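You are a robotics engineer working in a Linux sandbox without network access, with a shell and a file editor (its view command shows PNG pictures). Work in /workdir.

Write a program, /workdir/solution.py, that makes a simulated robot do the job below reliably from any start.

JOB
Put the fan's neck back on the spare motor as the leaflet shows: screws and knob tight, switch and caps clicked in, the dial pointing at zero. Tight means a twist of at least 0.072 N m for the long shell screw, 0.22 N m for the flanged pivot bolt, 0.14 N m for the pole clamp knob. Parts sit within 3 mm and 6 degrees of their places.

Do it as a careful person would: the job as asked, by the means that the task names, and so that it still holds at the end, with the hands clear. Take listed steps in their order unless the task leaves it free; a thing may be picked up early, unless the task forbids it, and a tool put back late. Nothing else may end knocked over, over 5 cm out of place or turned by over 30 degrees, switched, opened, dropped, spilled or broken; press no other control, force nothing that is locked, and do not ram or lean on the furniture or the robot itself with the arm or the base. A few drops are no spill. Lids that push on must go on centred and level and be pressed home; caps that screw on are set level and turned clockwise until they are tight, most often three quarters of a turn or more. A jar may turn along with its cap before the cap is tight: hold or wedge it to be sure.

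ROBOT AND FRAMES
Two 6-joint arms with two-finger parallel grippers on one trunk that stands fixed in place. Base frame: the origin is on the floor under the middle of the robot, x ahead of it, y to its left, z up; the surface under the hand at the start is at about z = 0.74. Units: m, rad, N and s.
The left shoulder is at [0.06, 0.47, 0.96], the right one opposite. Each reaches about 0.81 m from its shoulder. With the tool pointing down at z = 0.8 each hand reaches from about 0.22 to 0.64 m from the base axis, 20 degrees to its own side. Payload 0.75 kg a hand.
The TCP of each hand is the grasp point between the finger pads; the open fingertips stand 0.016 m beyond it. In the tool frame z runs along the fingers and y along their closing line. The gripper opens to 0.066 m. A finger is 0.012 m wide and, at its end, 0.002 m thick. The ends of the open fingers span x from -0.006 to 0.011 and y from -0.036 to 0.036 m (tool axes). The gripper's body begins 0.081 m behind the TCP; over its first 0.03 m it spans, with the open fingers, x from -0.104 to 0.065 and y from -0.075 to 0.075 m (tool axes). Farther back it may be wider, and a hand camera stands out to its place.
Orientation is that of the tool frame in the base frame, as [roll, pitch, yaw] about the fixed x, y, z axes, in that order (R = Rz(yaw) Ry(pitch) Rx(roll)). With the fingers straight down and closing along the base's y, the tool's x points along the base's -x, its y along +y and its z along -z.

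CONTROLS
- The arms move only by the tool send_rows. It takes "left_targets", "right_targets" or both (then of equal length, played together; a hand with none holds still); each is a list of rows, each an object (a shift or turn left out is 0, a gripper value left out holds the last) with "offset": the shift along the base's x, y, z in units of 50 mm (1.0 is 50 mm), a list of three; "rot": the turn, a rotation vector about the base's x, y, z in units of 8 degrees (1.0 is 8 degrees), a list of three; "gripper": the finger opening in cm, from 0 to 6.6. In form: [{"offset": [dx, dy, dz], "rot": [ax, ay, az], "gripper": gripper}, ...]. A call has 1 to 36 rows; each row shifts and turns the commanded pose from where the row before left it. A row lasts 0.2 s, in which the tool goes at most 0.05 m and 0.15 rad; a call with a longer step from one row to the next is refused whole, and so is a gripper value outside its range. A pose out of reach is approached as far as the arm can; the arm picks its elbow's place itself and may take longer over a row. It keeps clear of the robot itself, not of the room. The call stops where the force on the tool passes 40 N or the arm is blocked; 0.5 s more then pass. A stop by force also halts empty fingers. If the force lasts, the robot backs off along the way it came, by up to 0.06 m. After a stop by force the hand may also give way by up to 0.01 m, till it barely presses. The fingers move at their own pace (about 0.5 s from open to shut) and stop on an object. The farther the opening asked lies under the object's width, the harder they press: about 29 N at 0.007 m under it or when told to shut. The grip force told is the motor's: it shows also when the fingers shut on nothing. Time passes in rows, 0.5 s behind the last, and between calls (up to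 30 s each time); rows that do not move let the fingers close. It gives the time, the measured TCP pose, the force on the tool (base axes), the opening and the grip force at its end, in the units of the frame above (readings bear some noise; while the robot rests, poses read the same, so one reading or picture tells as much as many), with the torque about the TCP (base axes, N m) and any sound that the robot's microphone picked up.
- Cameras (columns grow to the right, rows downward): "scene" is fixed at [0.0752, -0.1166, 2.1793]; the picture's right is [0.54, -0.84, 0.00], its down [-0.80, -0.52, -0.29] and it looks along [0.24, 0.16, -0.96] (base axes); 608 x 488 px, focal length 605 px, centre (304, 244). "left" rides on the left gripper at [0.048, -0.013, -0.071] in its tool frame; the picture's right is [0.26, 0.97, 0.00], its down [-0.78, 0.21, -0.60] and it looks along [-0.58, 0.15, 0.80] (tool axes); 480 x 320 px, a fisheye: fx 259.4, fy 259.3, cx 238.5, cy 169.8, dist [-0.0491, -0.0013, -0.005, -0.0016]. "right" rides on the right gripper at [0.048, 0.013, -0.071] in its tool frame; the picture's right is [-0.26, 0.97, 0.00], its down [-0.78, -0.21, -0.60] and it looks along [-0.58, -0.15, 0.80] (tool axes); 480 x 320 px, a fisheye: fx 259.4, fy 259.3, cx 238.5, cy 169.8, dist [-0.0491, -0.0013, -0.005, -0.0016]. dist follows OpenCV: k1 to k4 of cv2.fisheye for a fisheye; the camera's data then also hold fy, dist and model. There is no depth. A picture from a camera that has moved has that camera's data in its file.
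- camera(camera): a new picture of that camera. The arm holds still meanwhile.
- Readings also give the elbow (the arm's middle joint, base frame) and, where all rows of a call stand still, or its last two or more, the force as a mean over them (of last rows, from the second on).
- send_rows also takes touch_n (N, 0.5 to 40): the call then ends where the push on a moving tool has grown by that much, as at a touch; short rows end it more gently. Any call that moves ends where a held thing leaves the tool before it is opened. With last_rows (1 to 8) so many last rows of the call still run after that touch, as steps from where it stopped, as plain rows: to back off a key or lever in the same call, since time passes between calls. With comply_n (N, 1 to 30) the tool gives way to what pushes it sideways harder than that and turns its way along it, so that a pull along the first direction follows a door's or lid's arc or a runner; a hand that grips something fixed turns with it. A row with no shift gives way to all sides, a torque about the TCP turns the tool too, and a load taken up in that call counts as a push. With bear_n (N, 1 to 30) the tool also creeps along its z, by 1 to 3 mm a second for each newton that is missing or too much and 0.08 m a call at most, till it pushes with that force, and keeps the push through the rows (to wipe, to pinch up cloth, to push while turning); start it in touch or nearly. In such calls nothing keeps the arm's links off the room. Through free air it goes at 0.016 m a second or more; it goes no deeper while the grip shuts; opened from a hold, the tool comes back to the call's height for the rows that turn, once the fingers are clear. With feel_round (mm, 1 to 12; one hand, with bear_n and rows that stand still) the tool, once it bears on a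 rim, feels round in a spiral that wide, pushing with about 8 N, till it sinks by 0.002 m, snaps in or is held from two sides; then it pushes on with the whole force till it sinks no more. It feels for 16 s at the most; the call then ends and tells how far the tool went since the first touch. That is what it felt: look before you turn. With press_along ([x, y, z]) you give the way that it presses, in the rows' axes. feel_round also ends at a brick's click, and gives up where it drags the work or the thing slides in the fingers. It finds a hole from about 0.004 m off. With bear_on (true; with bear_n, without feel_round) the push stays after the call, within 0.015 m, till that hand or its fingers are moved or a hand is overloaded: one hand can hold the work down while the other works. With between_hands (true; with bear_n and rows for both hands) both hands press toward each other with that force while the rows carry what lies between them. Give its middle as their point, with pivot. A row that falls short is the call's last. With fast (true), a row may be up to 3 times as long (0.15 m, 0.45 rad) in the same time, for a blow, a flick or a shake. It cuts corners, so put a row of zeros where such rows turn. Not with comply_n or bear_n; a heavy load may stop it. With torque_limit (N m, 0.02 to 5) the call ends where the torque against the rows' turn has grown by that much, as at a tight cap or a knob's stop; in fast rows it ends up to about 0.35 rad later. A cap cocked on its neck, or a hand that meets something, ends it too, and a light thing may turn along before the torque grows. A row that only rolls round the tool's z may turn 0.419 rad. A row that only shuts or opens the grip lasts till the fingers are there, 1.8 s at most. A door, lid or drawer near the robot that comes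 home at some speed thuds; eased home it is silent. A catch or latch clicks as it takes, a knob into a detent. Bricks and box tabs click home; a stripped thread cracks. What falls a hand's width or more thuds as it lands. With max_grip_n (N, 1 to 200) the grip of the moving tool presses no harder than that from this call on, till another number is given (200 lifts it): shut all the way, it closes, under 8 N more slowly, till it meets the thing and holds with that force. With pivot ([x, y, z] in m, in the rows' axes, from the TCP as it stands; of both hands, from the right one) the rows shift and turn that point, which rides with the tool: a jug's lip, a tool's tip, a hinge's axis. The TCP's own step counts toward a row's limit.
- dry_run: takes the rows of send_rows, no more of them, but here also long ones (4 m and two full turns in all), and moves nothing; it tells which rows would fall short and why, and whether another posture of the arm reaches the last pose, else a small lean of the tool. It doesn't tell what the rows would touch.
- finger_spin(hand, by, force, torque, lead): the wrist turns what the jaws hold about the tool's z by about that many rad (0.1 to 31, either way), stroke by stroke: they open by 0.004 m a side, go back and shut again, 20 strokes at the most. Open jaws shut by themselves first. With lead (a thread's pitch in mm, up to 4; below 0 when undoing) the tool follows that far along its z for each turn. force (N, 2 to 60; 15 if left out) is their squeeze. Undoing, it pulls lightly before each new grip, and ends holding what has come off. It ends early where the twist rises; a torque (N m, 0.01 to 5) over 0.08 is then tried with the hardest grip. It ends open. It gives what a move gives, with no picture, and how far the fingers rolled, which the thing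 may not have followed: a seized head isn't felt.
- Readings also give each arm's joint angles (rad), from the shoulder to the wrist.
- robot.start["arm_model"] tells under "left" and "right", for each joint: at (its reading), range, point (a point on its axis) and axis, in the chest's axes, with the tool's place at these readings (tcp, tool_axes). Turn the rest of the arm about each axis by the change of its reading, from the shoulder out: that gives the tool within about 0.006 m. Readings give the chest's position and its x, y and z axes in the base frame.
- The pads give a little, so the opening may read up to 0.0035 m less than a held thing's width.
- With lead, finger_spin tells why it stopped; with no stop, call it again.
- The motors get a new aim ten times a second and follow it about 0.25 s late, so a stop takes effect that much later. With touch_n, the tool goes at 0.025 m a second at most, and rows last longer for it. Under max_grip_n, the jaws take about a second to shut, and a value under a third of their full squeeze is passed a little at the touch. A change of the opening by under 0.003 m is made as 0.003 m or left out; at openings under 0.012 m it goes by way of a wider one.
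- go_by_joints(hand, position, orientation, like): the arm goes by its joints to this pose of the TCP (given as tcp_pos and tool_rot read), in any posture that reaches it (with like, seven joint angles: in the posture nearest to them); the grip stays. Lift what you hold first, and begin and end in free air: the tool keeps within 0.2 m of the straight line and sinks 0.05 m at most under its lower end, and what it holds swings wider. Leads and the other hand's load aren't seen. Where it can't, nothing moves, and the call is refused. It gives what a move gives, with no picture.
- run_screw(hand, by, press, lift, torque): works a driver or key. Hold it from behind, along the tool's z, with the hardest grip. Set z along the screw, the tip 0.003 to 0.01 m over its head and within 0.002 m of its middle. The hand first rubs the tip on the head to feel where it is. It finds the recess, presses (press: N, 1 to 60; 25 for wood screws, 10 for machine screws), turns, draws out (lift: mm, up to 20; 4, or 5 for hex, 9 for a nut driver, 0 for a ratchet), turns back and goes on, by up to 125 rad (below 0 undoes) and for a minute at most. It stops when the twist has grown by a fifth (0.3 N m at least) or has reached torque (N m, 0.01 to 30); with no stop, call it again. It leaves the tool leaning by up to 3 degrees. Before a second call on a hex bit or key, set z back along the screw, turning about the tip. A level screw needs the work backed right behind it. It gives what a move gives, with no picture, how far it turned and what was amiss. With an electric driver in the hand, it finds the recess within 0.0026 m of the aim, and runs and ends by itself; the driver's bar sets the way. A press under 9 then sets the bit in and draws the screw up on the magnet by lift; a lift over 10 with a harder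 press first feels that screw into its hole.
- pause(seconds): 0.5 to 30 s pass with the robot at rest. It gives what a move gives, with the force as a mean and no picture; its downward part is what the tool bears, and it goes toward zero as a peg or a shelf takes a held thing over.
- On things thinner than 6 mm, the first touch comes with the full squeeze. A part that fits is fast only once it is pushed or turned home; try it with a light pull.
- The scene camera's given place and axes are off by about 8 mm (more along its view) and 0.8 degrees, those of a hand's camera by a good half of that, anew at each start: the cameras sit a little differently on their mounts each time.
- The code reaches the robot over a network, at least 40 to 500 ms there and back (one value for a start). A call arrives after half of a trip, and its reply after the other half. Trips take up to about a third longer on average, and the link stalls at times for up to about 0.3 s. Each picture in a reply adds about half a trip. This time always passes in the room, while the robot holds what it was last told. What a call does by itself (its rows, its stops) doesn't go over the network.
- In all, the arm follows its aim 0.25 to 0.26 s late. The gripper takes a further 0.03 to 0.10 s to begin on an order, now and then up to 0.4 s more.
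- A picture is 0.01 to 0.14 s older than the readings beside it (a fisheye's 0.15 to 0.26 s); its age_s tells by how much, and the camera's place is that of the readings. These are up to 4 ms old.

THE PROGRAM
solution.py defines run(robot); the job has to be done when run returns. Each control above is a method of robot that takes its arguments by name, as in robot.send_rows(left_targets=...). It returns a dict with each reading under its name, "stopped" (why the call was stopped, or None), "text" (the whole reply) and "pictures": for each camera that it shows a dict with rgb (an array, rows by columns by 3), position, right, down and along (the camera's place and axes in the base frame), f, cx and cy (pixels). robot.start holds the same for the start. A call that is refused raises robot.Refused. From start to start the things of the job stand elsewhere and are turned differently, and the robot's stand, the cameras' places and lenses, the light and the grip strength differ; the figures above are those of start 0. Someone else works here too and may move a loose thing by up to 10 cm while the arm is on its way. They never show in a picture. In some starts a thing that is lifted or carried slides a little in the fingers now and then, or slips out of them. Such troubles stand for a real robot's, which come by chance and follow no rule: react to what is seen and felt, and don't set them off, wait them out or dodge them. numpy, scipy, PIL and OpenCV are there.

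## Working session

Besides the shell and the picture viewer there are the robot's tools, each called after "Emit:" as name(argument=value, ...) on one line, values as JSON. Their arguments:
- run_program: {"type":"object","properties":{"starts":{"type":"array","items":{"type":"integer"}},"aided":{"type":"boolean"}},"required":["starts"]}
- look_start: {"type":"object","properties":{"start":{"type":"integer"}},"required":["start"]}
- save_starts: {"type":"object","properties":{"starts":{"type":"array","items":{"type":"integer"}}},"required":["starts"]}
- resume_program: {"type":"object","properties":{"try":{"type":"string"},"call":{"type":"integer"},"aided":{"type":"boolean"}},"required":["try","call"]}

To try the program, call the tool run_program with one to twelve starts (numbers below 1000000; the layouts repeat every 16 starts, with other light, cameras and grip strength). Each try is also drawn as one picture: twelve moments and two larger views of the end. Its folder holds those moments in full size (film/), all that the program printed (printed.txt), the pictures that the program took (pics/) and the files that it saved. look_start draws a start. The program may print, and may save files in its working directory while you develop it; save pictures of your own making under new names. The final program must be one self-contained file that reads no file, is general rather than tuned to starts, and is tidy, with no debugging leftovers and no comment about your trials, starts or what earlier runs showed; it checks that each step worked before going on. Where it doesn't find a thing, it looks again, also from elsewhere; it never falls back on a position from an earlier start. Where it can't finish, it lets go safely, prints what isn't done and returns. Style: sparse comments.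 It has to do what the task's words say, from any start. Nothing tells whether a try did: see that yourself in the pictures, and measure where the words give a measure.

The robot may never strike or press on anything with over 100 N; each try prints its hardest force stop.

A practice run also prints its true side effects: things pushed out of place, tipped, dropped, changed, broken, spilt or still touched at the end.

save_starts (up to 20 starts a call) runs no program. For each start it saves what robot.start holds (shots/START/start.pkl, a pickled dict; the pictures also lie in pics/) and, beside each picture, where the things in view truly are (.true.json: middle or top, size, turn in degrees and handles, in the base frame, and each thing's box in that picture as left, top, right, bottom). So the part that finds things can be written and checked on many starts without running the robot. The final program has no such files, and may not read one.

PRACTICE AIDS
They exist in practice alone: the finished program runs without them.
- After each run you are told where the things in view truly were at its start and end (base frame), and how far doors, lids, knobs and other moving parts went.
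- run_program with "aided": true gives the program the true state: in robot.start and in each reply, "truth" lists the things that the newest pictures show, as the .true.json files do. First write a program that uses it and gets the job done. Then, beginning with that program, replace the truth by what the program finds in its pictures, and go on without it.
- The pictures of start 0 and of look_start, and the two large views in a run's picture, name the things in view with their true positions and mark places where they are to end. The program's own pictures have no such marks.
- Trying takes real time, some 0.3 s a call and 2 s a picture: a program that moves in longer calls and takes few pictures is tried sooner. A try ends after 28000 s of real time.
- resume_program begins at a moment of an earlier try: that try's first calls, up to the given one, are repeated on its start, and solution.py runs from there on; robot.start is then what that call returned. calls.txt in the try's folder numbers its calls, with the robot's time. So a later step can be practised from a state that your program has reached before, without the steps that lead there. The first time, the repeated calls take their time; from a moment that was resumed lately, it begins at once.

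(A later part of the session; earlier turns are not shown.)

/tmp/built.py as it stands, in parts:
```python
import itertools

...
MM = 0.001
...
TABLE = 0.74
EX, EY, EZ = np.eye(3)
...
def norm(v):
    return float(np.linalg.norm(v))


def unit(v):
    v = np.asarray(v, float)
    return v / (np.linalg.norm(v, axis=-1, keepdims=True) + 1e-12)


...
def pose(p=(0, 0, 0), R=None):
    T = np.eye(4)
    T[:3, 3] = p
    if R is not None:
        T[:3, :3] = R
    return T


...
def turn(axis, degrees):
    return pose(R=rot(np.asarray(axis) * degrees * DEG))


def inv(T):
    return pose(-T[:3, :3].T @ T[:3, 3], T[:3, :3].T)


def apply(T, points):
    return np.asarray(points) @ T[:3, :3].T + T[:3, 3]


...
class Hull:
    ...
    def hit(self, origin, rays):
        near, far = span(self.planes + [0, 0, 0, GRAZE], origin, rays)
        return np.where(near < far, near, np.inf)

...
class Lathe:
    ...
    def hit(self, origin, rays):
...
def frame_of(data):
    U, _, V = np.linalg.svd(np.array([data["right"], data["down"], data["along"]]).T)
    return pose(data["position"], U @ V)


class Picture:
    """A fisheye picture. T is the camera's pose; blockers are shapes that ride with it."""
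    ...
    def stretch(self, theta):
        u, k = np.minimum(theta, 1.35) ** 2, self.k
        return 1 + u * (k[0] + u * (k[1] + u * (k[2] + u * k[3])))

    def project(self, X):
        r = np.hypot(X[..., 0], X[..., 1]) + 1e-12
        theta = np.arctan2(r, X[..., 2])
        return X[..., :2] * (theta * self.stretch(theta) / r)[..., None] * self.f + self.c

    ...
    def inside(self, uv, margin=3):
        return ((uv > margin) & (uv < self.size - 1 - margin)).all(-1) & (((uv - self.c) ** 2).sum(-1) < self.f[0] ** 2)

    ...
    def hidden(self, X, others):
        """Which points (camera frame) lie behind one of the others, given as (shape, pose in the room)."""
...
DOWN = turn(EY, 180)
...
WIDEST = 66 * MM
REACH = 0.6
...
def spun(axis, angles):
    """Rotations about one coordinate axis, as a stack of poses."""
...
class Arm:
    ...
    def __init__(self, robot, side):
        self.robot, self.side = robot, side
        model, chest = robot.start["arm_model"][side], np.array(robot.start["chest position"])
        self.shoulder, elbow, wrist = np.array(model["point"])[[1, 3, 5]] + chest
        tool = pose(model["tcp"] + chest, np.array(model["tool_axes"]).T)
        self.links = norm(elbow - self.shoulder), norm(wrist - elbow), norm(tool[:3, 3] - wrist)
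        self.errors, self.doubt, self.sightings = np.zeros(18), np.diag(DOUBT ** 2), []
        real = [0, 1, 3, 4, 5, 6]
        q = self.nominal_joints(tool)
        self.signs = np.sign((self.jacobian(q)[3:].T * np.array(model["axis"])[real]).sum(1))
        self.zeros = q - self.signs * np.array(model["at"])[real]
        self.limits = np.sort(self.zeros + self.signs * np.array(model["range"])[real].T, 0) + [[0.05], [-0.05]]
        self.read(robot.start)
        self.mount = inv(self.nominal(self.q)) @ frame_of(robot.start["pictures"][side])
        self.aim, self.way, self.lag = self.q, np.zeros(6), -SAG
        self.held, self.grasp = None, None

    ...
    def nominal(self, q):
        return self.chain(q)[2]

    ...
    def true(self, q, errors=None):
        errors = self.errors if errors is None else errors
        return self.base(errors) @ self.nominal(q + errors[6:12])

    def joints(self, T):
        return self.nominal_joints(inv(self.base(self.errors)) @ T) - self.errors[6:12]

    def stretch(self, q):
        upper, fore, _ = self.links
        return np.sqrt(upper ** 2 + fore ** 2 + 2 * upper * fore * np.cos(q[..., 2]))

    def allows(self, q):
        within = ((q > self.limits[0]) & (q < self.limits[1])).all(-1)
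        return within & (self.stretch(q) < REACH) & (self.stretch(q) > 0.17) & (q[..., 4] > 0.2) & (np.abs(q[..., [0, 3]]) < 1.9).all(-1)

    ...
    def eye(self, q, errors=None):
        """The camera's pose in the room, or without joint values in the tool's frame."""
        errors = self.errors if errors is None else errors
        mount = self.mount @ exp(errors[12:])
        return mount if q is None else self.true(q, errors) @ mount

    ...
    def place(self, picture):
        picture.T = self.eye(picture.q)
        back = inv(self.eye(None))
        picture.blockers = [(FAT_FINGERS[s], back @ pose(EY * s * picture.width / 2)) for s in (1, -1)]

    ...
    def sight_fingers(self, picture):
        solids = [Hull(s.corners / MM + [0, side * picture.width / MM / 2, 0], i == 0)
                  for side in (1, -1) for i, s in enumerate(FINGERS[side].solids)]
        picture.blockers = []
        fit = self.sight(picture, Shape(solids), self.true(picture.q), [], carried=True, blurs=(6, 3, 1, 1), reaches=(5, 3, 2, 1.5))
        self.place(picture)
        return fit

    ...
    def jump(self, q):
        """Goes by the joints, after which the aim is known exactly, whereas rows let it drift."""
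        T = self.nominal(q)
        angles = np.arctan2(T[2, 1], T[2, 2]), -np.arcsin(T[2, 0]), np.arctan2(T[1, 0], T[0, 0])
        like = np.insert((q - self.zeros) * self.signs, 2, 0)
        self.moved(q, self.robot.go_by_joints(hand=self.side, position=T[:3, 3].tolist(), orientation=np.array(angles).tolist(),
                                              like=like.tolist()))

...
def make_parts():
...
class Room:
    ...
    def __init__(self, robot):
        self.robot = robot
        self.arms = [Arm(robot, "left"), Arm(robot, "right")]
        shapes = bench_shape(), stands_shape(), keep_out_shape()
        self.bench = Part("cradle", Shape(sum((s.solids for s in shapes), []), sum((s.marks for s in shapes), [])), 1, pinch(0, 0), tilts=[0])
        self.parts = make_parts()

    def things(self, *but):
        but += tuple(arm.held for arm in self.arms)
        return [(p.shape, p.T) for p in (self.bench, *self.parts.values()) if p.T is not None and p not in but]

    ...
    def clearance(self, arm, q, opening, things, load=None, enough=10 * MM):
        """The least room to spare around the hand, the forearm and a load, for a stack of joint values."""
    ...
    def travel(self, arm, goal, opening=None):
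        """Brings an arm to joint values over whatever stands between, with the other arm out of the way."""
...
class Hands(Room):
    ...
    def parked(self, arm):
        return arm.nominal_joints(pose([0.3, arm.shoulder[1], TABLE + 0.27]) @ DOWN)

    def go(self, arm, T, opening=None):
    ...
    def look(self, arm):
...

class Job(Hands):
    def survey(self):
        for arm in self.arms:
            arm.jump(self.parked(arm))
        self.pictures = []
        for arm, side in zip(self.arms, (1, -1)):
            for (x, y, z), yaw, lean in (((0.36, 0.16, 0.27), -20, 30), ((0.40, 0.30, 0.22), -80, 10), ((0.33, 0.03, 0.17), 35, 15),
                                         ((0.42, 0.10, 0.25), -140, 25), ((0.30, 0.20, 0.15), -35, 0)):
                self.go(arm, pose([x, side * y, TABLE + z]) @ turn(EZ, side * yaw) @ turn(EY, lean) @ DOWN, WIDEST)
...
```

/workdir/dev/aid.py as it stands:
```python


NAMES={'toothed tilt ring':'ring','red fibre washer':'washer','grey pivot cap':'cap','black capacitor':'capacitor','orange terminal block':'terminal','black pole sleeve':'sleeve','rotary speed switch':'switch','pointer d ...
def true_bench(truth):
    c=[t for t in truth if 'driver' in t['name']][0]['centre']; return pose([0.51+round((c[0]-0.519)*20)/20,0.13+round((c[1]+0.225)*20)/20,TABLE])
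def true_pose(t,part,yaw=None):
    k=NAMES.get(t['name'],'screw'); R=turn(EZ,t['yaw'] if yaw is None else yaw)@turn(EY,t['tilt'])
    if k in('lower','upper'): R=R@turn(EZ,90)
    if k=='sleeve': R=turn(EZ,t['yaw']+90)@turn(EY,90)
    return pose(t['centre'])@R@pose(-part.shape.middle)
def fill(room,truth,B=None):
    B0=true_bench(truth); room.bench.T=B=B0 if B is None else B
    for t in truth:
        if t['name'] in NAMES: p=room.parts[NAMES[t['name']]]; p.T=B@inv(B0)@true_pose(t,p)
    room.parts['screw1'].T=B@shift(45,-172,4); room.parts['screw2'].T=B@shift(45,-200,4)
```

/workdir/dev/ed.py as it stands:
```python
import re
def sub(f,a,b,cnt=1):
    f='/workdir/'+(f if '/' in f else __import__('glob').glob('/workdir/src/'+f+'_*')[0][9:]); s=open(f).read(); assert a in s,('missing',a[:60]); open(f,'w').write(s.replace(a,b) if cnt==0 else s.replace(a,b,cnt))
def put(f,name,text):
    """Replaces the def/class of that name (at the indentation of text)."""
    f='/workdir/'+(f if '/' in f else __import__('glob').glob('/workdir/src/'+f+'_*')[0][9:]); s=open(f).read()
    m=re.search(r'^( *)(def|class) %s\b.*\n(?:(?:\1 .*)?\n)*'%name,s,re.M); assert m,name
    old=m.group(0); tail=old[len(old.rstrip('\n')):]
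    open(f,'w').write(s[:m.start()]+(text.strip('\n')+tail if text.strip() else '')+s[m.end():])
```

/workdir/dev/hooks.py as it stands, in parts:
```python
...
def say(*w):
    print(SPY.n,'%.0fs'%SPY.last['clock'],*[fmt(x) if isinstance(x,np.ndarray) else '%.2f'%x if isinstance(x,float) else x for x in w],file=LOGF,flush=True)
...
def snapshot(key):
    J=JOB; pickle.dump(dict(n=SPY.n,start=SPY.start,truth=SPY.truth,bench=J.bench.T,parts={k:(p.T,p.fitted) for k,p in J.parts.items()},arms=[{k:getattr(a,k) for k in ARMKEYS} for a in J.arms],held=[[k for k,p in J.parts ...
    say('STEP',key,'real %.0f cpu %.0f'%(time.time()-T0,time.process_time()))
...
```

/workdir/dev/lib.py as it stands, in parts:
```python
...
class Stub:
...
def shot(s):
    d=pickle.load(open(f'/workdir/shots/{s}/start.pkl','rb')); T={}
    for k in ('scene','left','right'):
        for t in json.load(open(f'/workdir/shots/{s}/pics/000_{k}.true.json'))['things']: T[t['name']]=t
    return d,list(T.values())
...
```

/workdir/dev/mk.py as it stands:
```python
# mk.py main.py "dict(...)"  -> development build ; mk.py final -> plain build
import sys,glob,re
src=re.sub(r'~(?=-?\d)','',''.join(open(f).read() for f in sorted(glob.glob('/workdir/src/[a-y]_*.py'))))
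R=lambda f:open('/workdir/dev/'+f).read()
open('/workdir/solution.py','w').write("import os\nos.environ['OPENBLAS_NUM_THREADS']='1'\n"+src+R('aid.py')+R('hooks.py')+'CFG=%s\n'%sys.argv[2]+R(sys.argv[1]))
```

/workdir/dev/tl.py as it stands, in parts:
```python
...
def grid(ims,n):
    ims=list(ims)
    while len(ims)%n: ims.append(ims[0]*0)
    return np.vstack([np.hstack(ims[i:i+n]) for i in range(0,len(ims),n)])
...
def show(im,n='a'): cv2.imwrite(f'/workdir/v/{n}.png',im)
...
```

View /workdir/v/a.png

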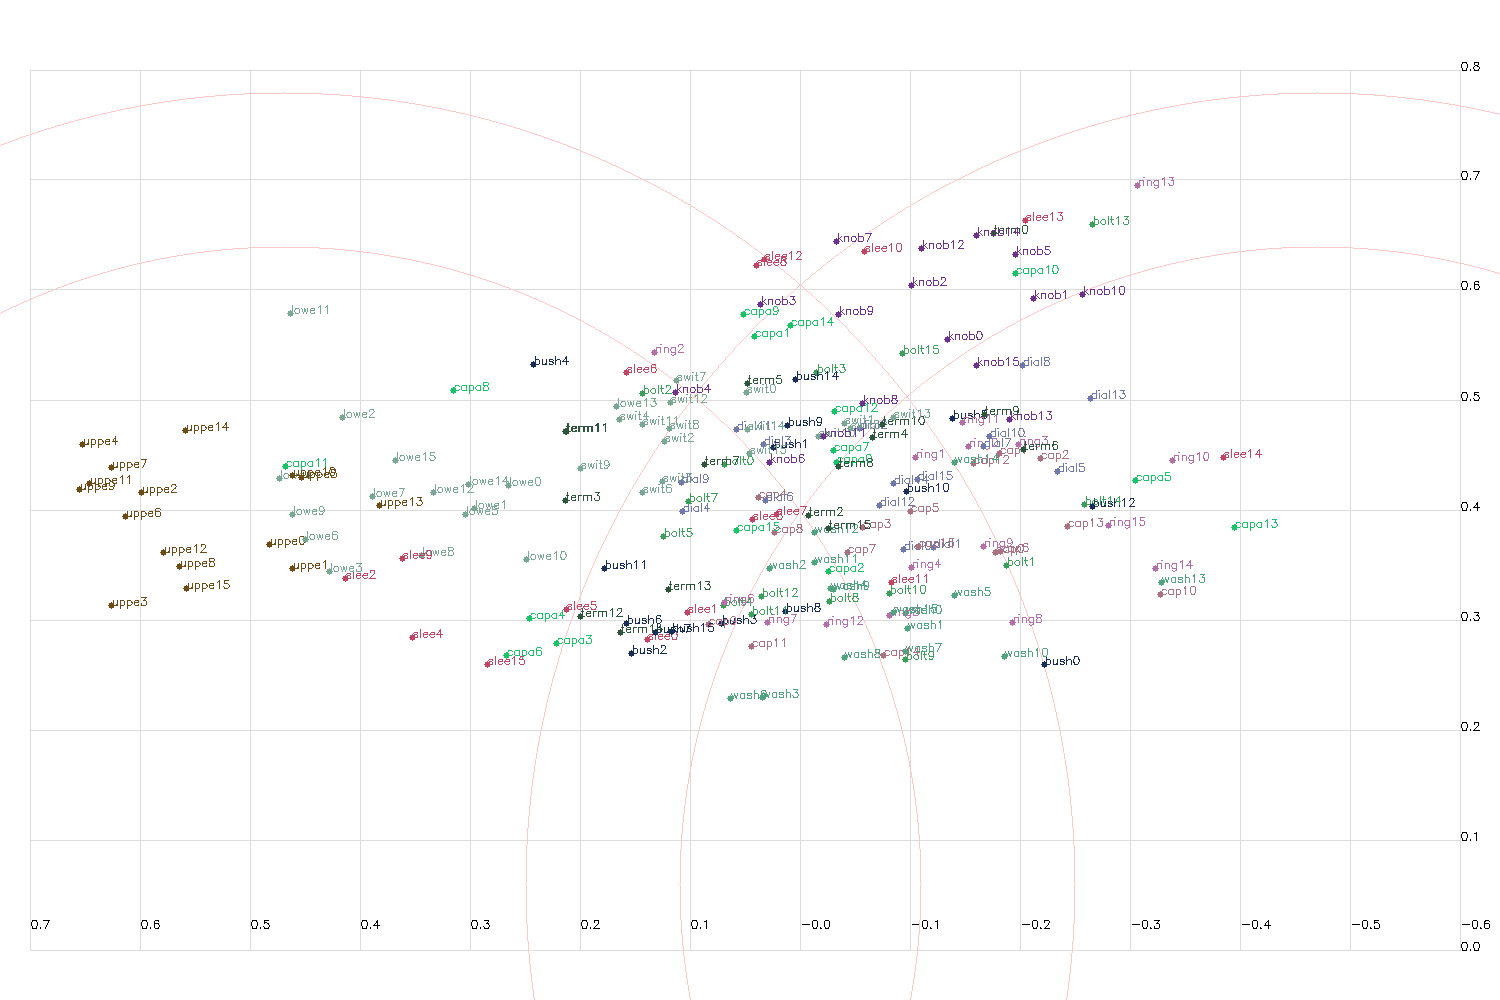

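```bash
cd /workdir/dev; export OMP_NUM_THREADS=1 OPENBLAS_NUM_THREADS=1; cat > ../src/h_search.py <<'E'


# ---------------------------------------------------------------- looking for things

AREA = np.array([[0.22, -0.48], [0.73, 0.74]])
HIGH_VIEWS = ((0.33, 0.20, -10, 15), (0.42, 0.36, -80, 10), (0.50, 0.22, -150, 25), (0.33, 0.06, 40, 10))


def lattice(low, high, step):
    """Points on the table, rows along x and columns along y."""
    x, y = np.meshgrid(np.arange(low[0], high[0], step), np.arange(low[1], high[1], step), indexing="ij")
    return np.stack([x, y, np.full(x.shape, TABLE)], -1)


class Search(Hands):
    def floor(self, points):
        """The points, moved up or down onto the table or the fixture that stands there."""
        local = apply(inv(self.bench.T), points.reshape(-1, 3)) * [1, 1, 0]
        origin = local.mean(0) + 8 * EZ
        rays = unit(local - origin)
        depth = np.minimum(self.bench.shape.hit(origin, rays), -8 / rays[:, 2])
        return apply(self.bench.T, origin + rays * depth[:, None]).reshape(points.shape)

    def viewpoints(self, count=220):
        """Pairs of an arm and joint values from which its camera can safely look down."""
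        found = []
        for arm in self.arms:
            draws = self.random.uniform([*AREA[0], TABLE + 0.09, -np.pi, -0.2, -0.35], [*AREA[1], TABLE + 0.25, np.pi, 0.8, 0.35], (2000, 6))
            tools = spun(2, draws[:, 3]) @ spun(1, draws[:, 4]) @ spun(0, draws[:, 5]) @ DOWN
            tools[:, :3, 3] = draws[:, :3]
            q = arm.joints(tools)
            q = q[arm.allows(q) & (arm.stretch(q) < REACH - 15 * MM) & (np.abs(q[:, 5]) < 2.6) & (np.abs(q[:, 3]) < 1)][:2 * count]
            found += [(arm, v) for v in q[self.clearance(arm, q, WIDEST, self.things(), enough=25 * MM) >= 25 * MM][:count]]
        return found

    def coverage(self, arm, q, cells):
        """How well a picture from there would show each of the cells, from 0 to 1."""
        picture = copy.copy(arm.lens)
        picture.q, picture.width = q, WIDEST
        arm.place(picture)
        X, rays = apply(inv(picture.T), cells), cells - picture.T[:3, 3]
        distance = np.linalg.norm(X, axis=1)
        worth = np.minimum((0.25 / distance) ** 2, 1) * -rays[:, 2] / distance * picture.inside(picture.project(X), 20)
        worth[worth < 0.25] = 0
        ids = np.flatnonzero(worth)
        worth[ids] *= ~picture.hidden(X[ids], self.things())
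        return worth

    def tour(self, cells, need, count):
        """Views that between them show the cells in need, in an order that saves travel."""
        pool = self.viewpoints()
        worths = np.array([self.coverage(arm, q, cells) for arm, q in pool])
        eyes = np.array([arm.eye(q)[:3, 3] for arm, q in pool])
        chosen, fresh = [], np.ones(len(pool))
        for _ in range(count):
            best = int((worths @ need * fresh).argmax())
            chosen.append(pool[best])
            need *= 1 - 0.7 * worths[best]
            fresh = np.minimum(fresh, np.linalg.norm(eyes - eyes[best], axis=1) / 0.1)
        return chosen
E
python - <<'E'
from ed import *
sub('a','import itertools','import copy\nimport itertools')
sub('d','''        self.mount = inv(self.nominal(self.q)) @ frame_of(robot.start["pictures"][side])''','''        self.lens = Picture(robot.start["pictures"][side])
        self.mount = inv(self.nominal(self.q)) @ self.lens.T''')
sub('f','        self.parts = make_parts()\n','        self.parts = make_parts()\n        self.random = np.random.default_rng(0)\n')
sub('j','class Job(Hands)','class Job(Search)')
E
cat > m_rec.py <<'E'
def main(job):
    fill(job,SPY.truth)
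    for p in job.parts.values(): p.T=None
    for arm in job.arms: arm.jump(job.parked(arm))
    for arm,side in zip(job.arms,(1,-1)):
        for i,(x,y,yaw,lean) in enumerate(HIGH_VIEWS):
            job.go(arm,pose([x,side*y,TABLE+0.28])@turn(EZ,side*yaw)@turn(EY,lean)@DOWN,WIDEST)
            p=job.look(arm)
            if i<2: say('fingers',arm.sight_fingers(p).score)
        say('cal',len(arm.sightings),arm.errors*1000)
    cells=job.floor(lattice(*AREA,0.02)).reshape(-1,3); cells=cells[cells[:,2]<TABLE+0.03]+8*MM*EZ
    views=job.tour(cells,np.ones(len(cells)),18); left=list(range(len(views))); cur=job.arms[1]
    while left:
        i=min(left,key=lambda i:np.abs(views[i][1]-views[i][0].q)@[3,3,3,1,1,0.6]+99*(views[i][0] is not cur)); left.remove(i); cur,q=views[i]
        try: job.go(cur,cur.true(q),WIDEST); job.look(cur); say('rank',i,len(cur.sightings))
        except Trouble as e: say('TROUBLE',e)
    snapshot('survey')
E
cat > p2.py <<'E'
from lib import *
d,truth=shot(int(sys.argv[1])); job=Job(Stub(d)); fill(job,truth)
for p in job.parts.values(): p.T=None
for arm,side in zip(job.arms,(1,-1)): print([arm.allows(arm.joints(pose([x,side*y,TABLE+0.28])@turn(EZ,side*yaw)@turn(EY,lean)@DOWN)) for x,y,yaw,lean in HIGH_VIEWS],[arm.stretch(arm.joints(pose([x,side*y,TABLE+0.28])@turn(EZ,side*yaw)@turn(EY,lean)@DOWN)).round(3) for x,y,yaw,lean in HIGH_VIEWS])
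G=job.floor(lattice(*AREA,0.02)); cells=G.reshape(-1,3)+8*MM*EZ; need=1.0*(cells[:,2]<TABLE+0.038); t=time.time()
V=job.tour(cells,need,18); print(time.time()-t)
ims=[]
for n in (6,10,14,18):
    c=sum(job.coverage(a,q,cells) for a,q in V[:n]).reshape(G.shape[:2])[::-1,::-1]; ims.append(cv2.resize(cv2.applyColorMap(np.clip(c*85,0,255).astype('u1'),cv2.COLORMAP_VIRIDIS),None,fx=8,fy=8,interpolation=0))
show(grid(ims,2)); print(''.join(a.side[0] for a,q in V))
E
python p2.py 0
```

```text
[np.True_, np.True_, np.True_, np.True_] [np.float64(0.495), np.float64(0.47), np.float64(0.527), np.float64(0.551)]
[np.True_, np.True_, np.True_, np.True_] [np.float64(0.495), np.float64(0.47), np.float64(0.527), np.float64(0.552)]
1.009068250656128
rllrlrrlrrlllrrrll
```

View /workdir/v/a.png

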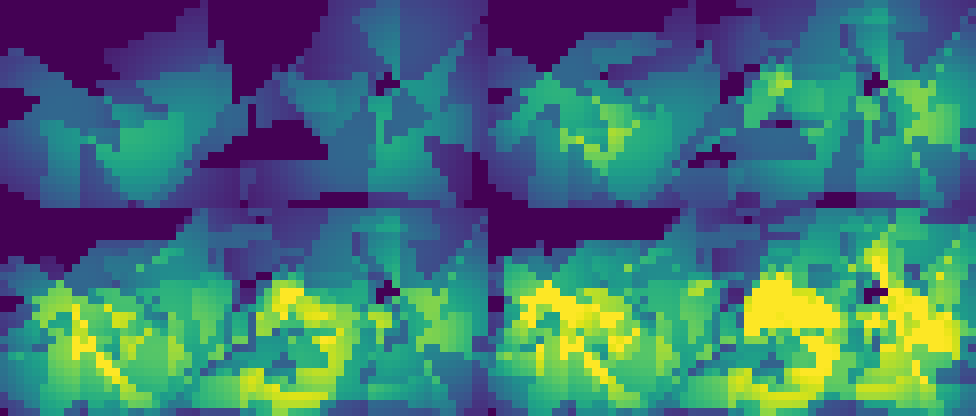

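```bash
cd /workdir/dev; python mk.py m_rec.py "dict()"
```

```text
(no output)
```

Emit:
run_program(starts=[32,33,34,35,36,37,38,39,40,41,42,43], aided=true)

```text
start 32: the program ran to its end; ended at 138 s after 86 calls; force stops 0; side effects: none; picture: runs/021_start32/film.png
truly, at the start (base frame, m): toothed tilt ring middle [0.457, -0.153, 0.744], turned -11.0 degrees; lower neck shell middle [0.422, 0.265, 0.757], turned -178.0 degrees; black capacitor middle [0.443, -0.033, 0.755], turned 148.0 degrees; orange terminal block middle [0.651, -0.177, 0.752], turned 129.0 degrees; black pole sleeve middle [0.282, 0.139, 0.756], turned 0.0 degrees; upper neck shell middle [0.369, 0.482, 0.758], turned 23.0 degrees; red fibre washer middle [0.305, -0.096, 0.742], turned -71.0 degrees; rotary speed switch middle [0.507, 0.049, 0.754], turned -71.0 degrees; flanged pivot bolt middle [0.441, 0.069, 0.747], turned 49.0 degrees; grey pivot cap middle [0.361, -0.179, 0.747], turned -90.0 degrees; pointer dial middle [0.364, -0.094, 0.751], turned -29.0 degrees; rubber cord bush middle [0.26, -0.222, 0.749], turned -77.0 degrees; pole clamp knob middle [0.555, -0.134, 0.769], turned -90.0 degrees; yellow cross screwdriver middle [0.519, -0.225, 0.848], turned 83.0 degrees
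truly, at the end (base frame, m): toothed tilt ring middle [0.457, -0.153, 0.744], turned -11.0 degrees; lower neck shell middle [0.422, 0.265, 0.757], turned -178.0 degrees; black capacitor middle [0.443, -0.033, 0.755], turned 148.0 degrees; orange terminal block middle [0.651, -0.177, 0.752], turned 129.0 degrees; black pole sleeve middle [0.282, 0.139, 0.756], turned 0.0 degrees; upper neck shell middle [0.369, 0.482, 0.758], turned 23.0 degrees; red fibre washer middle [0.305, -0.096, 0.742], turned -71.0 degrees; rotary speed switch middle [0.507, 0.049, 0.754], turned -71.0 degrees; long shell screw middle [0.555, -0.042, 0.766], turned -90.0 degrees; long shell screw middle [0.555, -0.07, 0.766], turned -90.0 degrees; flanged pivot bolt middle [0.441, 0.069, 0.747], turned 49.0 degrees; grey pivot cap middle [0.361, -0.179, 0.747], turned -90.0 degrees; pointer dial middle [0.364, -0.094, 0.751], turned -29.0 degrees; rubber cord bush middle [0.26, -0.222, 0.749], turned -77.0 degrees; pole clamp knob middle [0.555, -0.134, 0.769], turned -90.0 degrees; yellow cross screwdriver middle [0.519, -0.225, 0.848], turned 83.0 degrees

start 33: the program ran to its end; ended at 145 s after 85 calls; force stops 0; side effects: none; picture: runs/021_start33/film.png
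truly, at the start (base frame, m): toothed tilt ring middle [0.448, -0.105, 0.744], turned -165.0 degrees; lower neck shell middle [0.401, 0.296, 0.757], turned -85.0 degrees; black capacitor middle [0.558, 0.041, 0.755], turned 132.0 degrees; orange terminal block middle [0.471, 0.212, 0.752], turned 23.0 degrees; black pole sleeve middle [0.307, 0.102, 0.756], turned -17.0 degrees; upper neck shell middle [0.347, 0.461, 0.758], turned 145.0 degrees; red fibre washer middle [0.292, -0.098, 0.742], turned -89.0 degrees; rotary speed switch middle [0.479, -0.04, 0.771], turned -48.0 degrees; long shell screw middle [0.555, -0.042, 0.766], turned -90.0 degrees; long shell screw middle [0.555, -0.07, 0.766], turned -90.0 degrees; flanged pivot bolt middle [0.35, -0.188, 0.747], turned -29.0 degrees; grey pivot cap middle [0.451, -0.181, 0.747], turned 92.0 degrees; pointer dial middle [0.366, -0.121, 0.751], turned -176.0 degrees; rubber cord bush middle [0.457, 0.025, 0.749], turned -122.0 degrees; pole clamp knob middle [0.592, -0.212, 0.753], turned -6.0 degrees; yellow cross screwdriver middle [0.519, -0.225, 0.848], turned 83.0 degrees
truly, at the end (base frame, m): toothed tilt ring middle [0.448, -0.105, 0.744], turned -165.0 degrees; lower neck shell middle [0.401, 0.296, 0.757], turned -85.0 degrees; black capacitor middle [0.558, 0.041, 0.755], turned 132.0 degrees; orange terminal block middle [0.471, 0.212, 0.752], turned 23.0 degrees; black pole sleeve middle [0.307, 0.102, 0.756], turned -17.0 degrees; upper neck shell middle [0.347, 0.461, 0.758], turned 145.0 degrees; red fibre washer middle [0.292, -0.098, 0.742], turned -89.0 degrees; rotary speed switch middle [0.479, -0.04, 0.771], turned -48.0 degrees; long shell screw middle [0.555, -0.042, 0.766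], turned -90.0 degrees; long shell screw middle [0.555, -0.07, 0.766], turned -90.0 degrees; flanged pivot bolt middle [0.35, -0.188, 0.747], turned -29.0 degrees; grey pivot cap middle [0.451, -0.181, 0.747], turned 92.0 degrees; pointer dial middle [0.366, -0.121, 0.751], turned -176.0 degrees; pole clamp knob middle [0.592, -0.212, 0.753], turned -6.0 degrees; new propeller middle [0.368, -0.616, 0.757], turned -40.0 degrees; yellow cross screwdriver middle [0.519, -0.225, 0.848], turned 83.0 degrees

start 34: the program ran to its end; ended at 158 s after 85 calls; force stops 0; side effects: none; picture: runs/021_start34/film.png
truly, at the start (base frame, m): toothed tilt ring middle [0.543, 0.132, 0.744], turned -62.0 degrees; lower neck shell middle [0.484, 0.416, 0.757], turned -75.0 degrees; black capacitor middle [0.344, -0.026, 0.755], turned -145.0 degrees; orange terminal block middle [0.395, -0.008, 0.752], turned 124.0 degrees; black pole sleeve middle [0.338, 0.413, 0.756], turned 9.0 degrees; upper neck shell middle [0.416, 0.599, 0.758], turned 66.0 degrees; red fibre washer middle [0.347, 0.028, 0.742], turned -106.0 degrees; rotary speed switch middle [0.462, 0.123, 0.754], turned -151.0 degrees; flanged pivot bolt middle [0.506, 0.143, 0.747], turned 95.0 degrees; grey pivot cap middle [0.447, -0.219, 0.747], turned -53.0 degrees; pointer dial middle [0.474, -0.054, 0.751], turned -176.0 degrees; rubber cord bush middle [0.27, 0.153, 0.749], turned -150.0 degrees; pole clamp knob middle [0.604, -0.101, 0.753], turned -80.0 degrees; yellow cross screwdriver middle [0.519, -0.125, 0.848], turned 83.0 degrees
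truly, at the end (base frame, m): toothed tilt ring middle [0.543, 0.132, 0.744], turned -62.0 degrees; lower neck shell middle [0.484, 0.416, 0.757], turned -75.0 degrees; black capacitor middle [0.344, -0.026, 0.755], turned -145.0 degrees; orange terminal block middle [0.395, -0.008, 0.752], turned 124.0 degrees; black pole sleeve middle [0.338, 0.413, 0.756], turned 9.0 degrees; upper neck shell middle [0.416, 0.599, 0.758], turned 66.0 degrees; red fibre washer middle [0.347, 0.028, 0.742], turned -106.0 degrees; rotary speed switch middle [0.462, 0.123, 0.754], turned -151.0 degrees; long shell screw middle [0.555, 0.058, 0.766], turned -90.0 degrees; flanged pivot bolt middle [0.506, 0.143, 0.747], turned 95.0 degrees; grey pivot cap middle [0.447, -0.219, 0.747], turned -53.0 degrees; pointer dial middle [0.474, -0.054, 0.751], turned -176.0 degrees; rubber cord bush middle [0.27, 0.153, 0.749], turned -150.0 degrees; pole clamp knob middle [0.604, -0.101, 0.753], turned -80.0 degrees; new propeller middle [0.368, -0.516, 0.757], turned -40.0 degrees; black guard pin middle [0.391, -0.71, 0.876], turned -90.0 degrees

start 35: the program ran to its end; ended at 178 s after 88 calls; force stops 0; side effects: none; picture: runs/021_start35/film.png
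truly, at the start (base frame, m): toothed tilt ring middle [0.46, -0.199, 0.744], turned -86.0 degrees; lower neck shell middle [0.344, 0.428, 0.757], turned 116.0 degrees; black capacitor middle [0.279, 0.221, 0.755], turned -24.0 degrees; orange terminal block middle [0.409, 0.213, 0.752], turned -40.0 degrees; black pole sleeve middle [0.391, 0.043, 0.756], turned -176.0 degrees; upper neck shell middle [0.313, 0.626, 0.758], turned 71.0 degrees; red fibre washer middle [0.23, 0.034, 0.742], turned -117.0 degrees; rotary speed switch middle [0.426, 0.125, 0.754], turned 141.0 degrees; flanged pivot bolt middle [0.525, -0.015, 0.747], turned -140.0 degrees; grey pivot cap middle [0.384, -0.057, 0.747], turned -66.0 degrees; pointer dial middle [0.46, 0.033, 0.751], turned -77.0 degrees; rubber cord bush middle [0.297, 0.071, 0.749], turned 103.0 degrees; pole clamp knob middle [0.587, 0.036, 0.753], turned -15.0 degrees; yellow cross screwdriver middle [0.469, -0.075, 0.848], turned 83.0 degrees
truly, at the end (base frame, m): toothed tilt ring middle [0.46, -0.199, 0.744], turned -86.0 degrees; lower neck shell middle [0.344, 0.428, 0.757], turned 116.0 degrees; black capacitor middle [0.279, 0.221, 0.755], turned -24.0 degrees; orange terminal block middle [0.409, 0.213, 0.752], turned -40.0 degrees; black pole sleeve middle [0.391, 0.043, 0.756], turned -176.0 degrees; upper neck shell middle [0.313, 0.626, 0.758], turned 71.0 degrees; red fibre washer middle [0.23, 0.034, 0.742], turned -117.0 degrees; rotary speed switch middle [0.426, 0.125, 0.754], turned 141.0 degrees; long shell screw middle [0.505, 0.108, 0.766], turned -90.0 degrees; long shell screw middle [0.505, 0.08, 0.766], turned -90.0 degrees; flanged pivot bolt middle [0.525, -0.015, 0.747], turned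 -140.0 degrees; grey pivot cap middle [0.384, -0.057, 0.747], turned -66.0 degrees; pointer dial middle [0.46, 0.033, 0.751], turned -77.0 degrees; rubber cord bush middle [0.297, 0.071, 0.749], turned 103.0 degrees; pole clamp knob middle [0.587, 0.036, 0.753], turned -15.0 degrees; new propeller middle [0.318, -0.466, 0.757], turned -40.0 degrees

start 36: the program ran to its end; ended at 146 s after 86 calls; force stops 0; side effects: none; picture: runs/021_start36/film.png
truly, at the start (base frame, m): toothed tilt ring middle [0.348, -0.101, 0.744], turned -146.0 degrees; lower neck shell middle [0.429, 0.473, 0.757], turned 18.0 degrees; black capacitor middle [0.302, 0.246, 0.755], turned -19.0 degrees; orange terminal block middle [0.466, -0.066, 0.752], turned -158.0 degrees; black pole sleeve middle [0.285, 0.352, 0.756], turned -16.0 degrees; upper neck shell middle [0.46, 0.652, 0.758], turned 91.0 degrees; red fibre washer middle [0.329, -0.028, 0.742], turned -75.0 degrees; rotary speed switch middle [0.483, 0.164, 0.754], turned -4.0 degrees; flanged pivot bolt middle [0.313, 0.07, 0.747], turned -145.0 degrees; grey pivot cap middle [0.411, 0.038, 0.747], turned 62.0 degrees; pointer dial middle [0.399, 0.107, 0.751], turned -79.0 degrees; rubber cord bush middle [0.532, 0.241, 0.749], turned -175.0 degrees; pole clamp knob middle [0.507, 0.113, 0.753], turned -10.0 degrees; yellow cross screwdriver middle [0.519, -0.025, 0.848], turned 83.0 degrees
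truly, at the end (base frame, m): toothed tilt ring middle [0.348, -0.101, 0.744], turned -146.0 degrees; lower neck shell middle [0.429, 0.473, 0.757], turned 18.0 degrees; black capacitor middle [0.302, 0.246, 0.755], turned -19.0 degrees; orange terminal block middle [0.466, -0.066, 0.752], turned -158.0 degrees; black pole sleeve middle [0.285, 0.352, 0.756], turned -16.0 degrees; upper neck shell middle [0.46, 0.652, 0.758], turned 91.0 degrees; red fibre washer middle [0.329, -0.028, 0.742], turned -75.0 degrees; rotary speed switch middle [0.483, 0.164, 0.754], turned -4.0 degrees; flanged pivot bolt middle [0.313, 0.07, 0.747], turned -145.0 degrees; grey pivot cap middle [0.411, 0.038, 0.747], turned 62.0 degrees; pointer dial middle [0.399, 0.107, 0.751], turned -79.0 degrees; rubber cord bush middle [0.532, 0.241, 0.749], turned -175.0 degrees; pole clamp knob middle [0.507, 0.113, 0.753], turned -10.0 degrees; black guard pin middle [0.391, -0.61, 0.876], turned -90.0 degrees; new propeller middle [0.368, -0.416, 0.757], turned -40.0 degrees; cracked propeller middle [0.458, -0.729, 0.874], turned -70.0 degrees

start 37: the program ran to its end; ended at 185 s after 85 calls; force stops 0; side effects: none; picture: runs/021_start37/film.png
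truly, at the start (base frame, m): toothed tilt ring middle [0.304, -0.081, 0.744], turned 172.0 degrees; lower neck shell middle [0.396, 0.304, 0.757], turned -92.0 degrees; black capacitor middle [0.427, -0.306, 0.755], turned 100.0 degrees; orange terminal block middle [0.515, 0.048, 0.752], turned 177.0 degrees; black pole sleeve middle [0.31, 0.212, 0.756], turned 105.0 degrees; upper neck shell middle [0.43, 0.453, 0.758], turned 58.0 degrees; red fibre washer middle [0.322, -0.14, 0.747], turned -113.0 degrees; rotary speed switch middle [0.474, -0.047, 0.754], turned 62.0 degrees; flanged pivot bolt middle [0.376, 0.124, 0.757], turned -104.0 degrees; grey pivot cap middle [0.399, -0.101, 0.747], turned -168.0 degrees; pointer dial middle [0.435, -0.234, 0.751], turned -80.0 degrees; rubber cord bush middle [0.483, -0.139, 0.749], turned -112.0 degrees; pole clamp knob middle [0.632, -0.196, 0.753], turned 147.0 degrees; yellow cross screwdriver middle [0.519, -0.225, 0.848], turned 83.0 degrees
truly, at the end (base frame, m): toothed tilt ring middle [0.304, -0.081, 0.744], turned 172.0 degrees; lower neck shell middle [0.396, 0.304, 0.757], turned -92.0 degrees; black capacitor middle [0.427, -0.306, 0.755], turned 100.0 degrees; orange terminal block middle [0.515, 0.048, 0.752], turned 177.0 degrees; black pole sleeve middle [0.31, 0.212, 0.756], turned 105.0 degrees; upper neck shell middle [0.43, 0.453, 0.758], turned 58.0 degrees; red fibre washer middle [0.322, -0.14, 0.747], turned -113.0 degrees; rotary speed switch middle [0.474, -0.047, 0.754], turned 62.0 degrees; long shell screw middle [0.555, -0.042, 0.766], turned -90.0 degrees; long shell screw middle [0.555, -0.07, 0.766], turned -90.0 degrees; flanged pivot bolt middle [0.376, 0.124, 0.757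], turned -104.0 degrees; grey pivot cap middle [0.399, -0.101, 0.747], turned -168.0 degrees; pointer dial middle [0.435, -0.234, 0.751], turned -80.0 degrees; rubber cord bush middle [0.483, -0.139, 0.749], turned -112.0 degrees; pole clamp knob middle [0.632, -0.196, 0.753], turned 147.0 degrees; yellow cross screwdriver middle [0.519, -0.225, 0.848], turned 83.0 degrees

start 38: the program ran to its end; ended at 180 s after 87 calls; force stops 0; side effects: none; picture: runs/021_start38/film.png
truly, at the start (base frame, m): toothed tilt ring middle [0.316, 0.069, 0.744], turned -115.0 degrees; lower neck shell middle [0.373, 0.45, 0.757], turned 99.0 degrees; black capacitor middle [0.268, 0.267, 0.755], turned -115.0 degrees; orange terminal block middle [0.455, -0.203, 0.752], turned 57.0 degrees; black pole sleeve middle [0.525, 0.158, 0.756], turned -43.0 degrees; upper neck shell middle [0.394, 0.613, 0.758], turned -6.0 degrees; red fibre washer middle [0.229, 0.063, 0.742], turned -56.0 degrees; rotary speed switch middle [0.416, 0.143, 0.754], turned -143.0 degrees; long shell screw middle [0.505, 0.108, 0.766], turned -90.0 degrees; long shell screw middle [0.505, 0.08, 0.766], turned -90.0 degrees; flanged pivot bolt middle [0.514, -0.055, 0.747], turned -165.0 degrees; grey pivot cap middle [0.362, -0.182, 0.747], turned 143.0 degrees; pointer dial middle [0.409, 0.031, 0.751], turned -112.0 degrees; rubber cord bush middle [0.297, 0.158, 0.755], turned 26.0 degrees; pole clamp knob middle [0.443, 0.028, 0.759], turned -131.0 degrees; yellow cross screwdriver middle [0.469, -0.075, 0.848], turned 83.0 degrees
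truly, at the end (base frame, m): toothed tilt ring middle [0.316, 0.069, 0.744], turned -115.0 degrees; lower neck shell middle [0.373, 0.45, 0.757], turned 99.0 degrees; black capacitor middle [0.268, 0.267, 0.755], turned -115.0 degrees; orange terminal block middle [0.455, -0.203, 0.752], turned 57.0 degrees; black pole sleeve middle [0.525, 0.158, 0.756], turned -43.0 degrees; upper neck shell middle [0.394, 0.613, 0.758], turned -6.0 degrees; red fibre washer middle [0.229, 0.063, 0.742], turned -56.0 degrees; rotary speed switch middle [0.416, 0.143, 0.754], turned -143.0 degrees; long shell screw middle [0.505, 0.108, 0.766], turned -90.0 degrees; long shell screw middle [0.505, 0.08, 0.766], turned -90.0 degrees; flanged pivot bolt middle [0.514, -0.055, 0.747], turned -165.0 degrees; grey pivot cap middle [0.362, -0.182, 0.747], turned 143.0 degrees; pointer dial middle [0.409, 0.031, 0.751], turned -112.0 degrees; rubber cord bush middle [0.297, 0.158, 0.755], turned 26.0 degrees; pole clamp knob middle [0.443, 0.028, 0.759], turned -131.0 degrees; new propeller middle [0.318, -0.466, 0.757], turned -40.0 degrees

start 39: the program ran to its end; ended at 148 s after 87 calls; force stops 0; side effects: none; picture: runs/021_start39/film.png
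truly, at the start (base frame, m): toothed tilt ring middle [0.298, 0.03, 0.744], turned -64.0 degrees; lower neck shell middle [0.412, 0.389, 0.757], turned 90.0 degrees; black capacitor middle [0.454, -0.03, 0.755], turned -50.0 degrees; orange terminal block middle [0.441, 0.087, 0.752], turned 76.0 degrees; black pole sleeve middle [0.396, 0.021, 0.756], turned 86.0 degrees; upper neck shell middle [0.439, 0.626, 0.758], turned -145.0 degrees; red fibre washer middle [0.271, -0.096, 0.742], turned -62.0 degrees; rotary speed switch middle [0.518, 0.112, 0.754], turned 90.0 degrees; long shell screw middle [0.555, 0.058, 0.766], turned -90.0 degrees; long shell screw middle [0.555, 0.03, 0.766], turned -90.0 degrees; flanged pivot bolt middle [0.408, 0.101, 0.755], turned -7.0 degrees; grey pivot cap middle [0.361, -0.043, 0.747], turned -80.0 degrees; pointer dial middle [0.458, -0.167, 0.751], turned 1.0 degrees; rubber cord bush middle [0.289, 0.131, 0.749], turned -165.0 degrees; pole clamp knob middle [0.644, -0.033, 0.753], turned 115.0 degrees; yellow cross screwdriver middle [0.519, -0.125, 0.848], turned 83.0 degrees
truly, at the end (base frame, m): toothed tilt ring middle [0.298, 0.03, 0.744], turned -64.0 degrees; lower neck shell middle [0.412, 0.389, 0.757], turned 90.0 degrees; black capacitor middle [0.454, -0.03, 0.755], turned -50.0 degrees; orange terminal block middle [0.441, 0.087, 0.752], turned 76.0 degrees; black pole sleeve middle [0.396, 0.021, 0.756], turned 86.0 degrees; upper neck shell middle [0.439, 0.626, 0.758], turned -145.0 degrees; red fibre washer middle [0.271, -0.096, 0.742], turned -62.0 degrees; rotary speed switch middle [0.518, 0.112, 0.754], turned 90.0 degrees; long shell screw middle [0.555, 0.058, 0.766], turned -90.0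 degrees; long shell screw middle [0.555, 0.03, 0.766], turned -90.0 degrees; flanged pivot bolt middle [0.408, 0.101, 0.755], turned -7.0 degrees; grey pivot cap middle [0.361, -0.043, 0.747], turned -80.0 degrees; pointer dial middle [0.458, -0.167, 0.751], turned 1.0 degrees; rubber cord bush middle [0.289, 0.131, 0.749], turned -165.0 degrees; pole clamp knob middle [0.644, -0.033, 0.753], turned 115.0 degrees; new propeller middle [0.368, -0.516, 0.757], turned -40.0 degrees

start 40: the program ran to its end; ended at 163 s after 86 calls; force stops 0; side effects: none; picture: runs/021_start40/film.png
truly, at the start (base frame, m): toothed tilt ring middle [0.298, -0.193, 0.744], turned -39.0 degrees; lower neck shell middle [0.359, 0.344, 0.757], turned 55.0 degrees; black capacitor middle [0.509, 0.315, 0.755], turned -6.0 degrees; orange terminal block middle [0.44, -0.035, 0.752], turned 152.0 degrees; black pole sleeve middle [0.622, 0.04, 0.756], turned 44.0 degrees; upper neck shell middle [0.349, 0.564, 0.758], turned 127.0 degrees; red fibre washer middle [0.266, -0.04, 0.742], turned -85.0 degrees; rotary speed switch middle [0.474, 0.119, 0.754], turned 52.0 degrees; flanged pivot bolt middle [0.317, -0.027, 0.747], turned 148.0 degrees; grey pivot cap middle [0.38, 0.023, 0.747], turned -152.0 degrees; pointer dial middle [0.531, -0.202, 0.751], turned -5.0 degrees; rubber cord bush middle [0.308, 0.013, 0.749], turned -105.0 degrees; pole clamp knob middle [0.497, -0.057, 0.753], turned 174.0 degrees; yellow cross screwdriver middle [0.519, -0.125, 0.848], turned 83.0 degrees; new propeller middle [0.368, -0.516, 0.757], turned -40.0 degrees
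truly, at the end (base frame, m): toothed tilt ring middle [0.298, -0.193, 0.744], turned -39.0 degrees; lower neck shell middle [0.359, 0.344, 0.757], turned 55.0 degrees; black capacitor middle [0.509, 0.315, 0.755], turned -6.0 degrees; orange terminal block middle [0.44, -0.035, 0.752], turned 152.0 degrees; black pole sleeve middle [0.622, 0.04, 0.756], turned 44.0 degrees; upper neck shell middle [0.349, 0.564, 0.758], turned 127.0 degrees; red fibre washer middle [0.266, -0.04, 0.742], turned -85.0 degrees; rotary speed switch middle [0.474, 0.119, 0.754], turned 52.0 degrees; flanged pivot bolt middle [0.317, -0.027, 0.747], turned 148.0 degrees; grey pivot cap middle [0.38, 0.023, 0.747], turned -152.0 degrees; pointer dial middle [0.531, -0.202, 0.751], turned -5.0 degrees; rubber cord bush middle [0.308, 0.013, 0.749], turned -105.0 degrees; pole clamp knob middle [0.497, -0.057, 0.753], turned 174.0 degrees; leaflet middle [0.674, 0.61, 0.873], turned -96.0 degrees; new propeller middle [0.368, -0.516, 0.757], turned -40.0 degrees; black guard pin middle [0.392, -0.71, 0.876], turned -90.0 degrees

start 41: the program ran to its end; ended at 160 s after 85 calls; force stops 0; side effects: none; picture: runs/021_start41/film.png
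truly, at the start (base frame, m): toothed tilt ring middle [0.367, -0.167, 0.744], turned 95.0 degrees; lower neck shell middle [0.396, 0.461, 0.757], turned -82.0 degrees; black capacitor middle [0.578, 0.051, 0.755], turned -94.0 degrees; orange terminal block middle [0.487, -0.168, 0.752], turned -123.0 degrees; black pole sleeve middle [0.356, 0.361, 0.756], turned 87.0 degrees; upper neck shell middle [0.419, 0.655, 0.758], turned -67.0 degrees; red fibre washer middle [0.328, -0.03, 0.742], turned -77.0 degrees; rotary speed switch middle [0.438, 0.2, 0.754], turned 4.0 degrees; long shell screw middle [0.505, 0.108, 0.766], turned -90.0 degrees; long shell screw middle [0.505, 0.08, 0.766], turned -90.0 degrees; flanged pivot bolt middle [0.264, -0.096, 0.747], turned 158.0 degrees; grey pivot cap middle [0.296, 0.083, 0.747], turned 63.0 degrees; pointer dial middle [0.425, 0.108, 0.751], turned -66.0 degrees; rubber cord bush middle [0.477, 0.011, 0.749], turned -108.0 degrees; pole clamp knob middle [0.578, -0.035, 0.753], turned 175.0 degrees; yellow cross screwdriver middle [0.469, -0.075, 0.848], turned 83.0 degrees
truly, at the end (base frame, m): toothed tilt ring middle [0.367, -0.167, 0.744], turned 95.0 degrees; lower neck shell middle [0.396, 0.461, 0.757], turned -82.0 degrees; black capacitor middle [0.578, 0.051, 0.755], turned -94.0 degrees; orange terminal block middle [0.487, -0.168, 0.752], turned -123.0 degrees; black pole sleeve middle [0.356, 0.361, 0.756], turned 87.0 degrees; upper neck shell middle [0.419, 0.655, 0.758], turned -67.0 degrees; red fibre washer middle [0.328, -0.03, 0.742], turned -77.0 degrees; rotary speed switch middle [0.438, 0.2, 0.754], turned 4.0 degrees; long shell screw middle [0.505, 0.108, 0.766], turned -90.0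 degrees; long shell screw middle [0.505, 0.08, 0.766], turned -90.0 degrees; flanged pivot bolt middle [0.264, -0.096, 0.747], turned 158.0 degrees; grey pivot cap middle [0.296, 0.083, 0.747], turned 63.0 degrees; pointer dial middle [0.425, 0.108, 0.751], turned -66.0 degrees; rubber cord bush middle [0.477, 0.011, 0.749], turned -108.0 degrees; pole clamp knob middle [0.578, -0.035, 0.753], turned 175.0 degrees; black guard pin middle [0.341, -0.66, 0.876], turned -90.0 degrees

start 42: the program ran to its end; ended at 161 s after 86 calls; force stops 0; side effects: none; picture: runs/021_start42/film.png
truly, at the start (base frame, m): toothed tilt ring middle [0.445, -0.339, 0.744], turned 69.0 degrees; lower neck shell middle [0.355, 0.249, 0.757], turned 26.0 degrees; orange terminal block middle [0.478, -0.075, 0.752], turned 114.0 degrees; black pole sleeve middle [0.635, -0.059, 0.756], turned 90.0 degrees; upper neck shell middle [0.431, 0.461, 0.758], turned 110.0 degrees; red fibre washer middle [0.267, -0.186, 0.742], turned -80.0 degrees; rotary speed switch middle [0.467, -0.017, 0.754], turned -23.0 degrees; long shell screw middle [0.555, -0.092, 0.766], turned -90.0 degrees; long shell screw middle [0.555, -0.12, 0.766], turned -90.0 degrees; flanged pivot bolt middle [0.324, -0.081, 0.747], turned 3.0 degrees; grey pivot cap middle [0.323, -0.328, 0.747], turned 98.0 degrees; pointer dial middle [0.467, -0.172, 0.751], turned -6.0 degrees; rubber cord bush middle [0.417, -0.097, 0.749], turned -174.0 degrees; yellow cross screwdriver middle [0.519, -0.275, 0.848], turned 83.0 degrees
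truly, at the end (base frame, m): toothed tilt ring middle [0.445, -0.339, 0.744], turned 69.0 degrees; lower neck shell middle [0.355, 0.249, 0.757], turned 26.0 degrees; black capacitor middle [0.615, -0.196, 0.755], turned 129.0 degrees; orange terminal block middle [0.478, -0.075, 0.752], turned 114.0 degrees; black pole sleeve middle [0.635, -0.059, 0.756], turned 90.0 degrees; upper neck shell middle [0.431, 0.461, 0.758], turned 110.0 degrees; red fibre washer middle [0.267, -0.186, 0.742], turned -80.0 degrees; rotary speed switch middle [0.467, -0.017, 0.754], turned -23.0 degrees; long shell screw middle [0.555, -0.092, 0.766], turned -90.0 degrees; long shell screw middle [0.555, -0.12, 0.766], turned -90.0 degrees; flanged pivot bolt middle [0.324, -0.081, 0.747], turned 3.0 degrees; grey pivot cap middle [0.323, -0.328, 0.747], turned 98.0 degrees; pointer dial middle [0.467, -0.172, 0.751], turned -6.0 degrees; rubber cord bush middle [0.417, -0.097, 0.749], turned -174.0 degrees; pole clamp knob middle [0.596, -0.257, 0.753], turned 165.0 degrees; new propeller middle [0.368, -0.666, 0.757], turned -40.0 degrees

start 43: the program ran to its end; ended at 154 s after 86 calls; force stops 0; side effects: none; picture: runs/021_start43/film.png
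truly, at the start (base frame, m): toothed tilt ring middle [0.48, -0.148, 0.744], turned 77.0 degrees; lower neck shell middle [0.579, 0.463, 0.757], turned 180.0 degrees; black capacitor middle [0.44, 0.468, 0.755], turned -3.0 degrees; orange terminal block middle [0.471, 0.213, 0.752], turned -41.0 degrees; black pole sleeve middle [0.334, -0.083, 0.756], turned 46.0 degrees; upper neck shell middle [0.424, 0.646, 0.758], turned 12.0 degrees; red fibre washer middle [0.352, -0.013, 0.742], turned -76.0 degrees; rotary speed switch middle [0.478, 0.143, 0.754], turned 128.0 degrees; flanged pivot bolt middle [0.305, 0.044, 0.747], turned 63.0 degrees; grey pivot cap middle [0.276, 0.044, 0.747], turned -110.0 degrees; pointer dial middle [0.473, 0.058, 0.751], turned 1.0 degrees; rubber cord bush middle [0.347, 0.178, 0.755], turned -87.0 degrees; pole clamp knob middle [0.467, -0.021, 0.753], turned -137.0 degrees; yellow cross screwdriver middle [0.519, -0.075, 0.848], turned 83.0 degrees
truly, at the end (base frame, m): toothed tilt ring middle [0.48, -0.148, 0.744], turned 77.0 degrees; lower neck shell middle [0.579, 0.463, 0.757], turned 180.0 degrees; black capacitor middle [0.44, 0.468, 0.755], turned -3.0 degrees; orange terminal block middle [0.471, 0.213, 0.752], turned -41.0 degrees; black pole sleeve middle [0.334, -0.083, 0.756], turned 46.0 degrees; upper neck shell middle [0.424, 0.646, 0.758], turned 12.0 degrees; red fibre washer middle [0.352, -0.013, 0.742], turned -76.0 degrees; rotary speed switch middle [0.478, 0.143, 0.754], turned 128.0 degrees; flanged pivot bolt middle [0.305, 0.044, 0.747], turned 63.0 degrees; grey pivot cap middle [0.276, 0.044, 0.747], turned -110.0 degrees; pointer dial middle [0.473, 0.058, 0.751], turned 1.0 degrees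; rubber cord bush middle [0.347, 0.178, 0.755], turned -87.0 degrees; pole clamp knob middle [0.467, -0.021, 0.753], turned -137.0 degrees; black guard pin middle [0.391, -0.66, 0.876], turned -90.0 degrees; new propeller middle [0.368, -0.466, 0.757], turned -40.0 degrees; yellow cross screwdriver middle [0.519, -0.075, 0.848], turned 83.0 degrees
```

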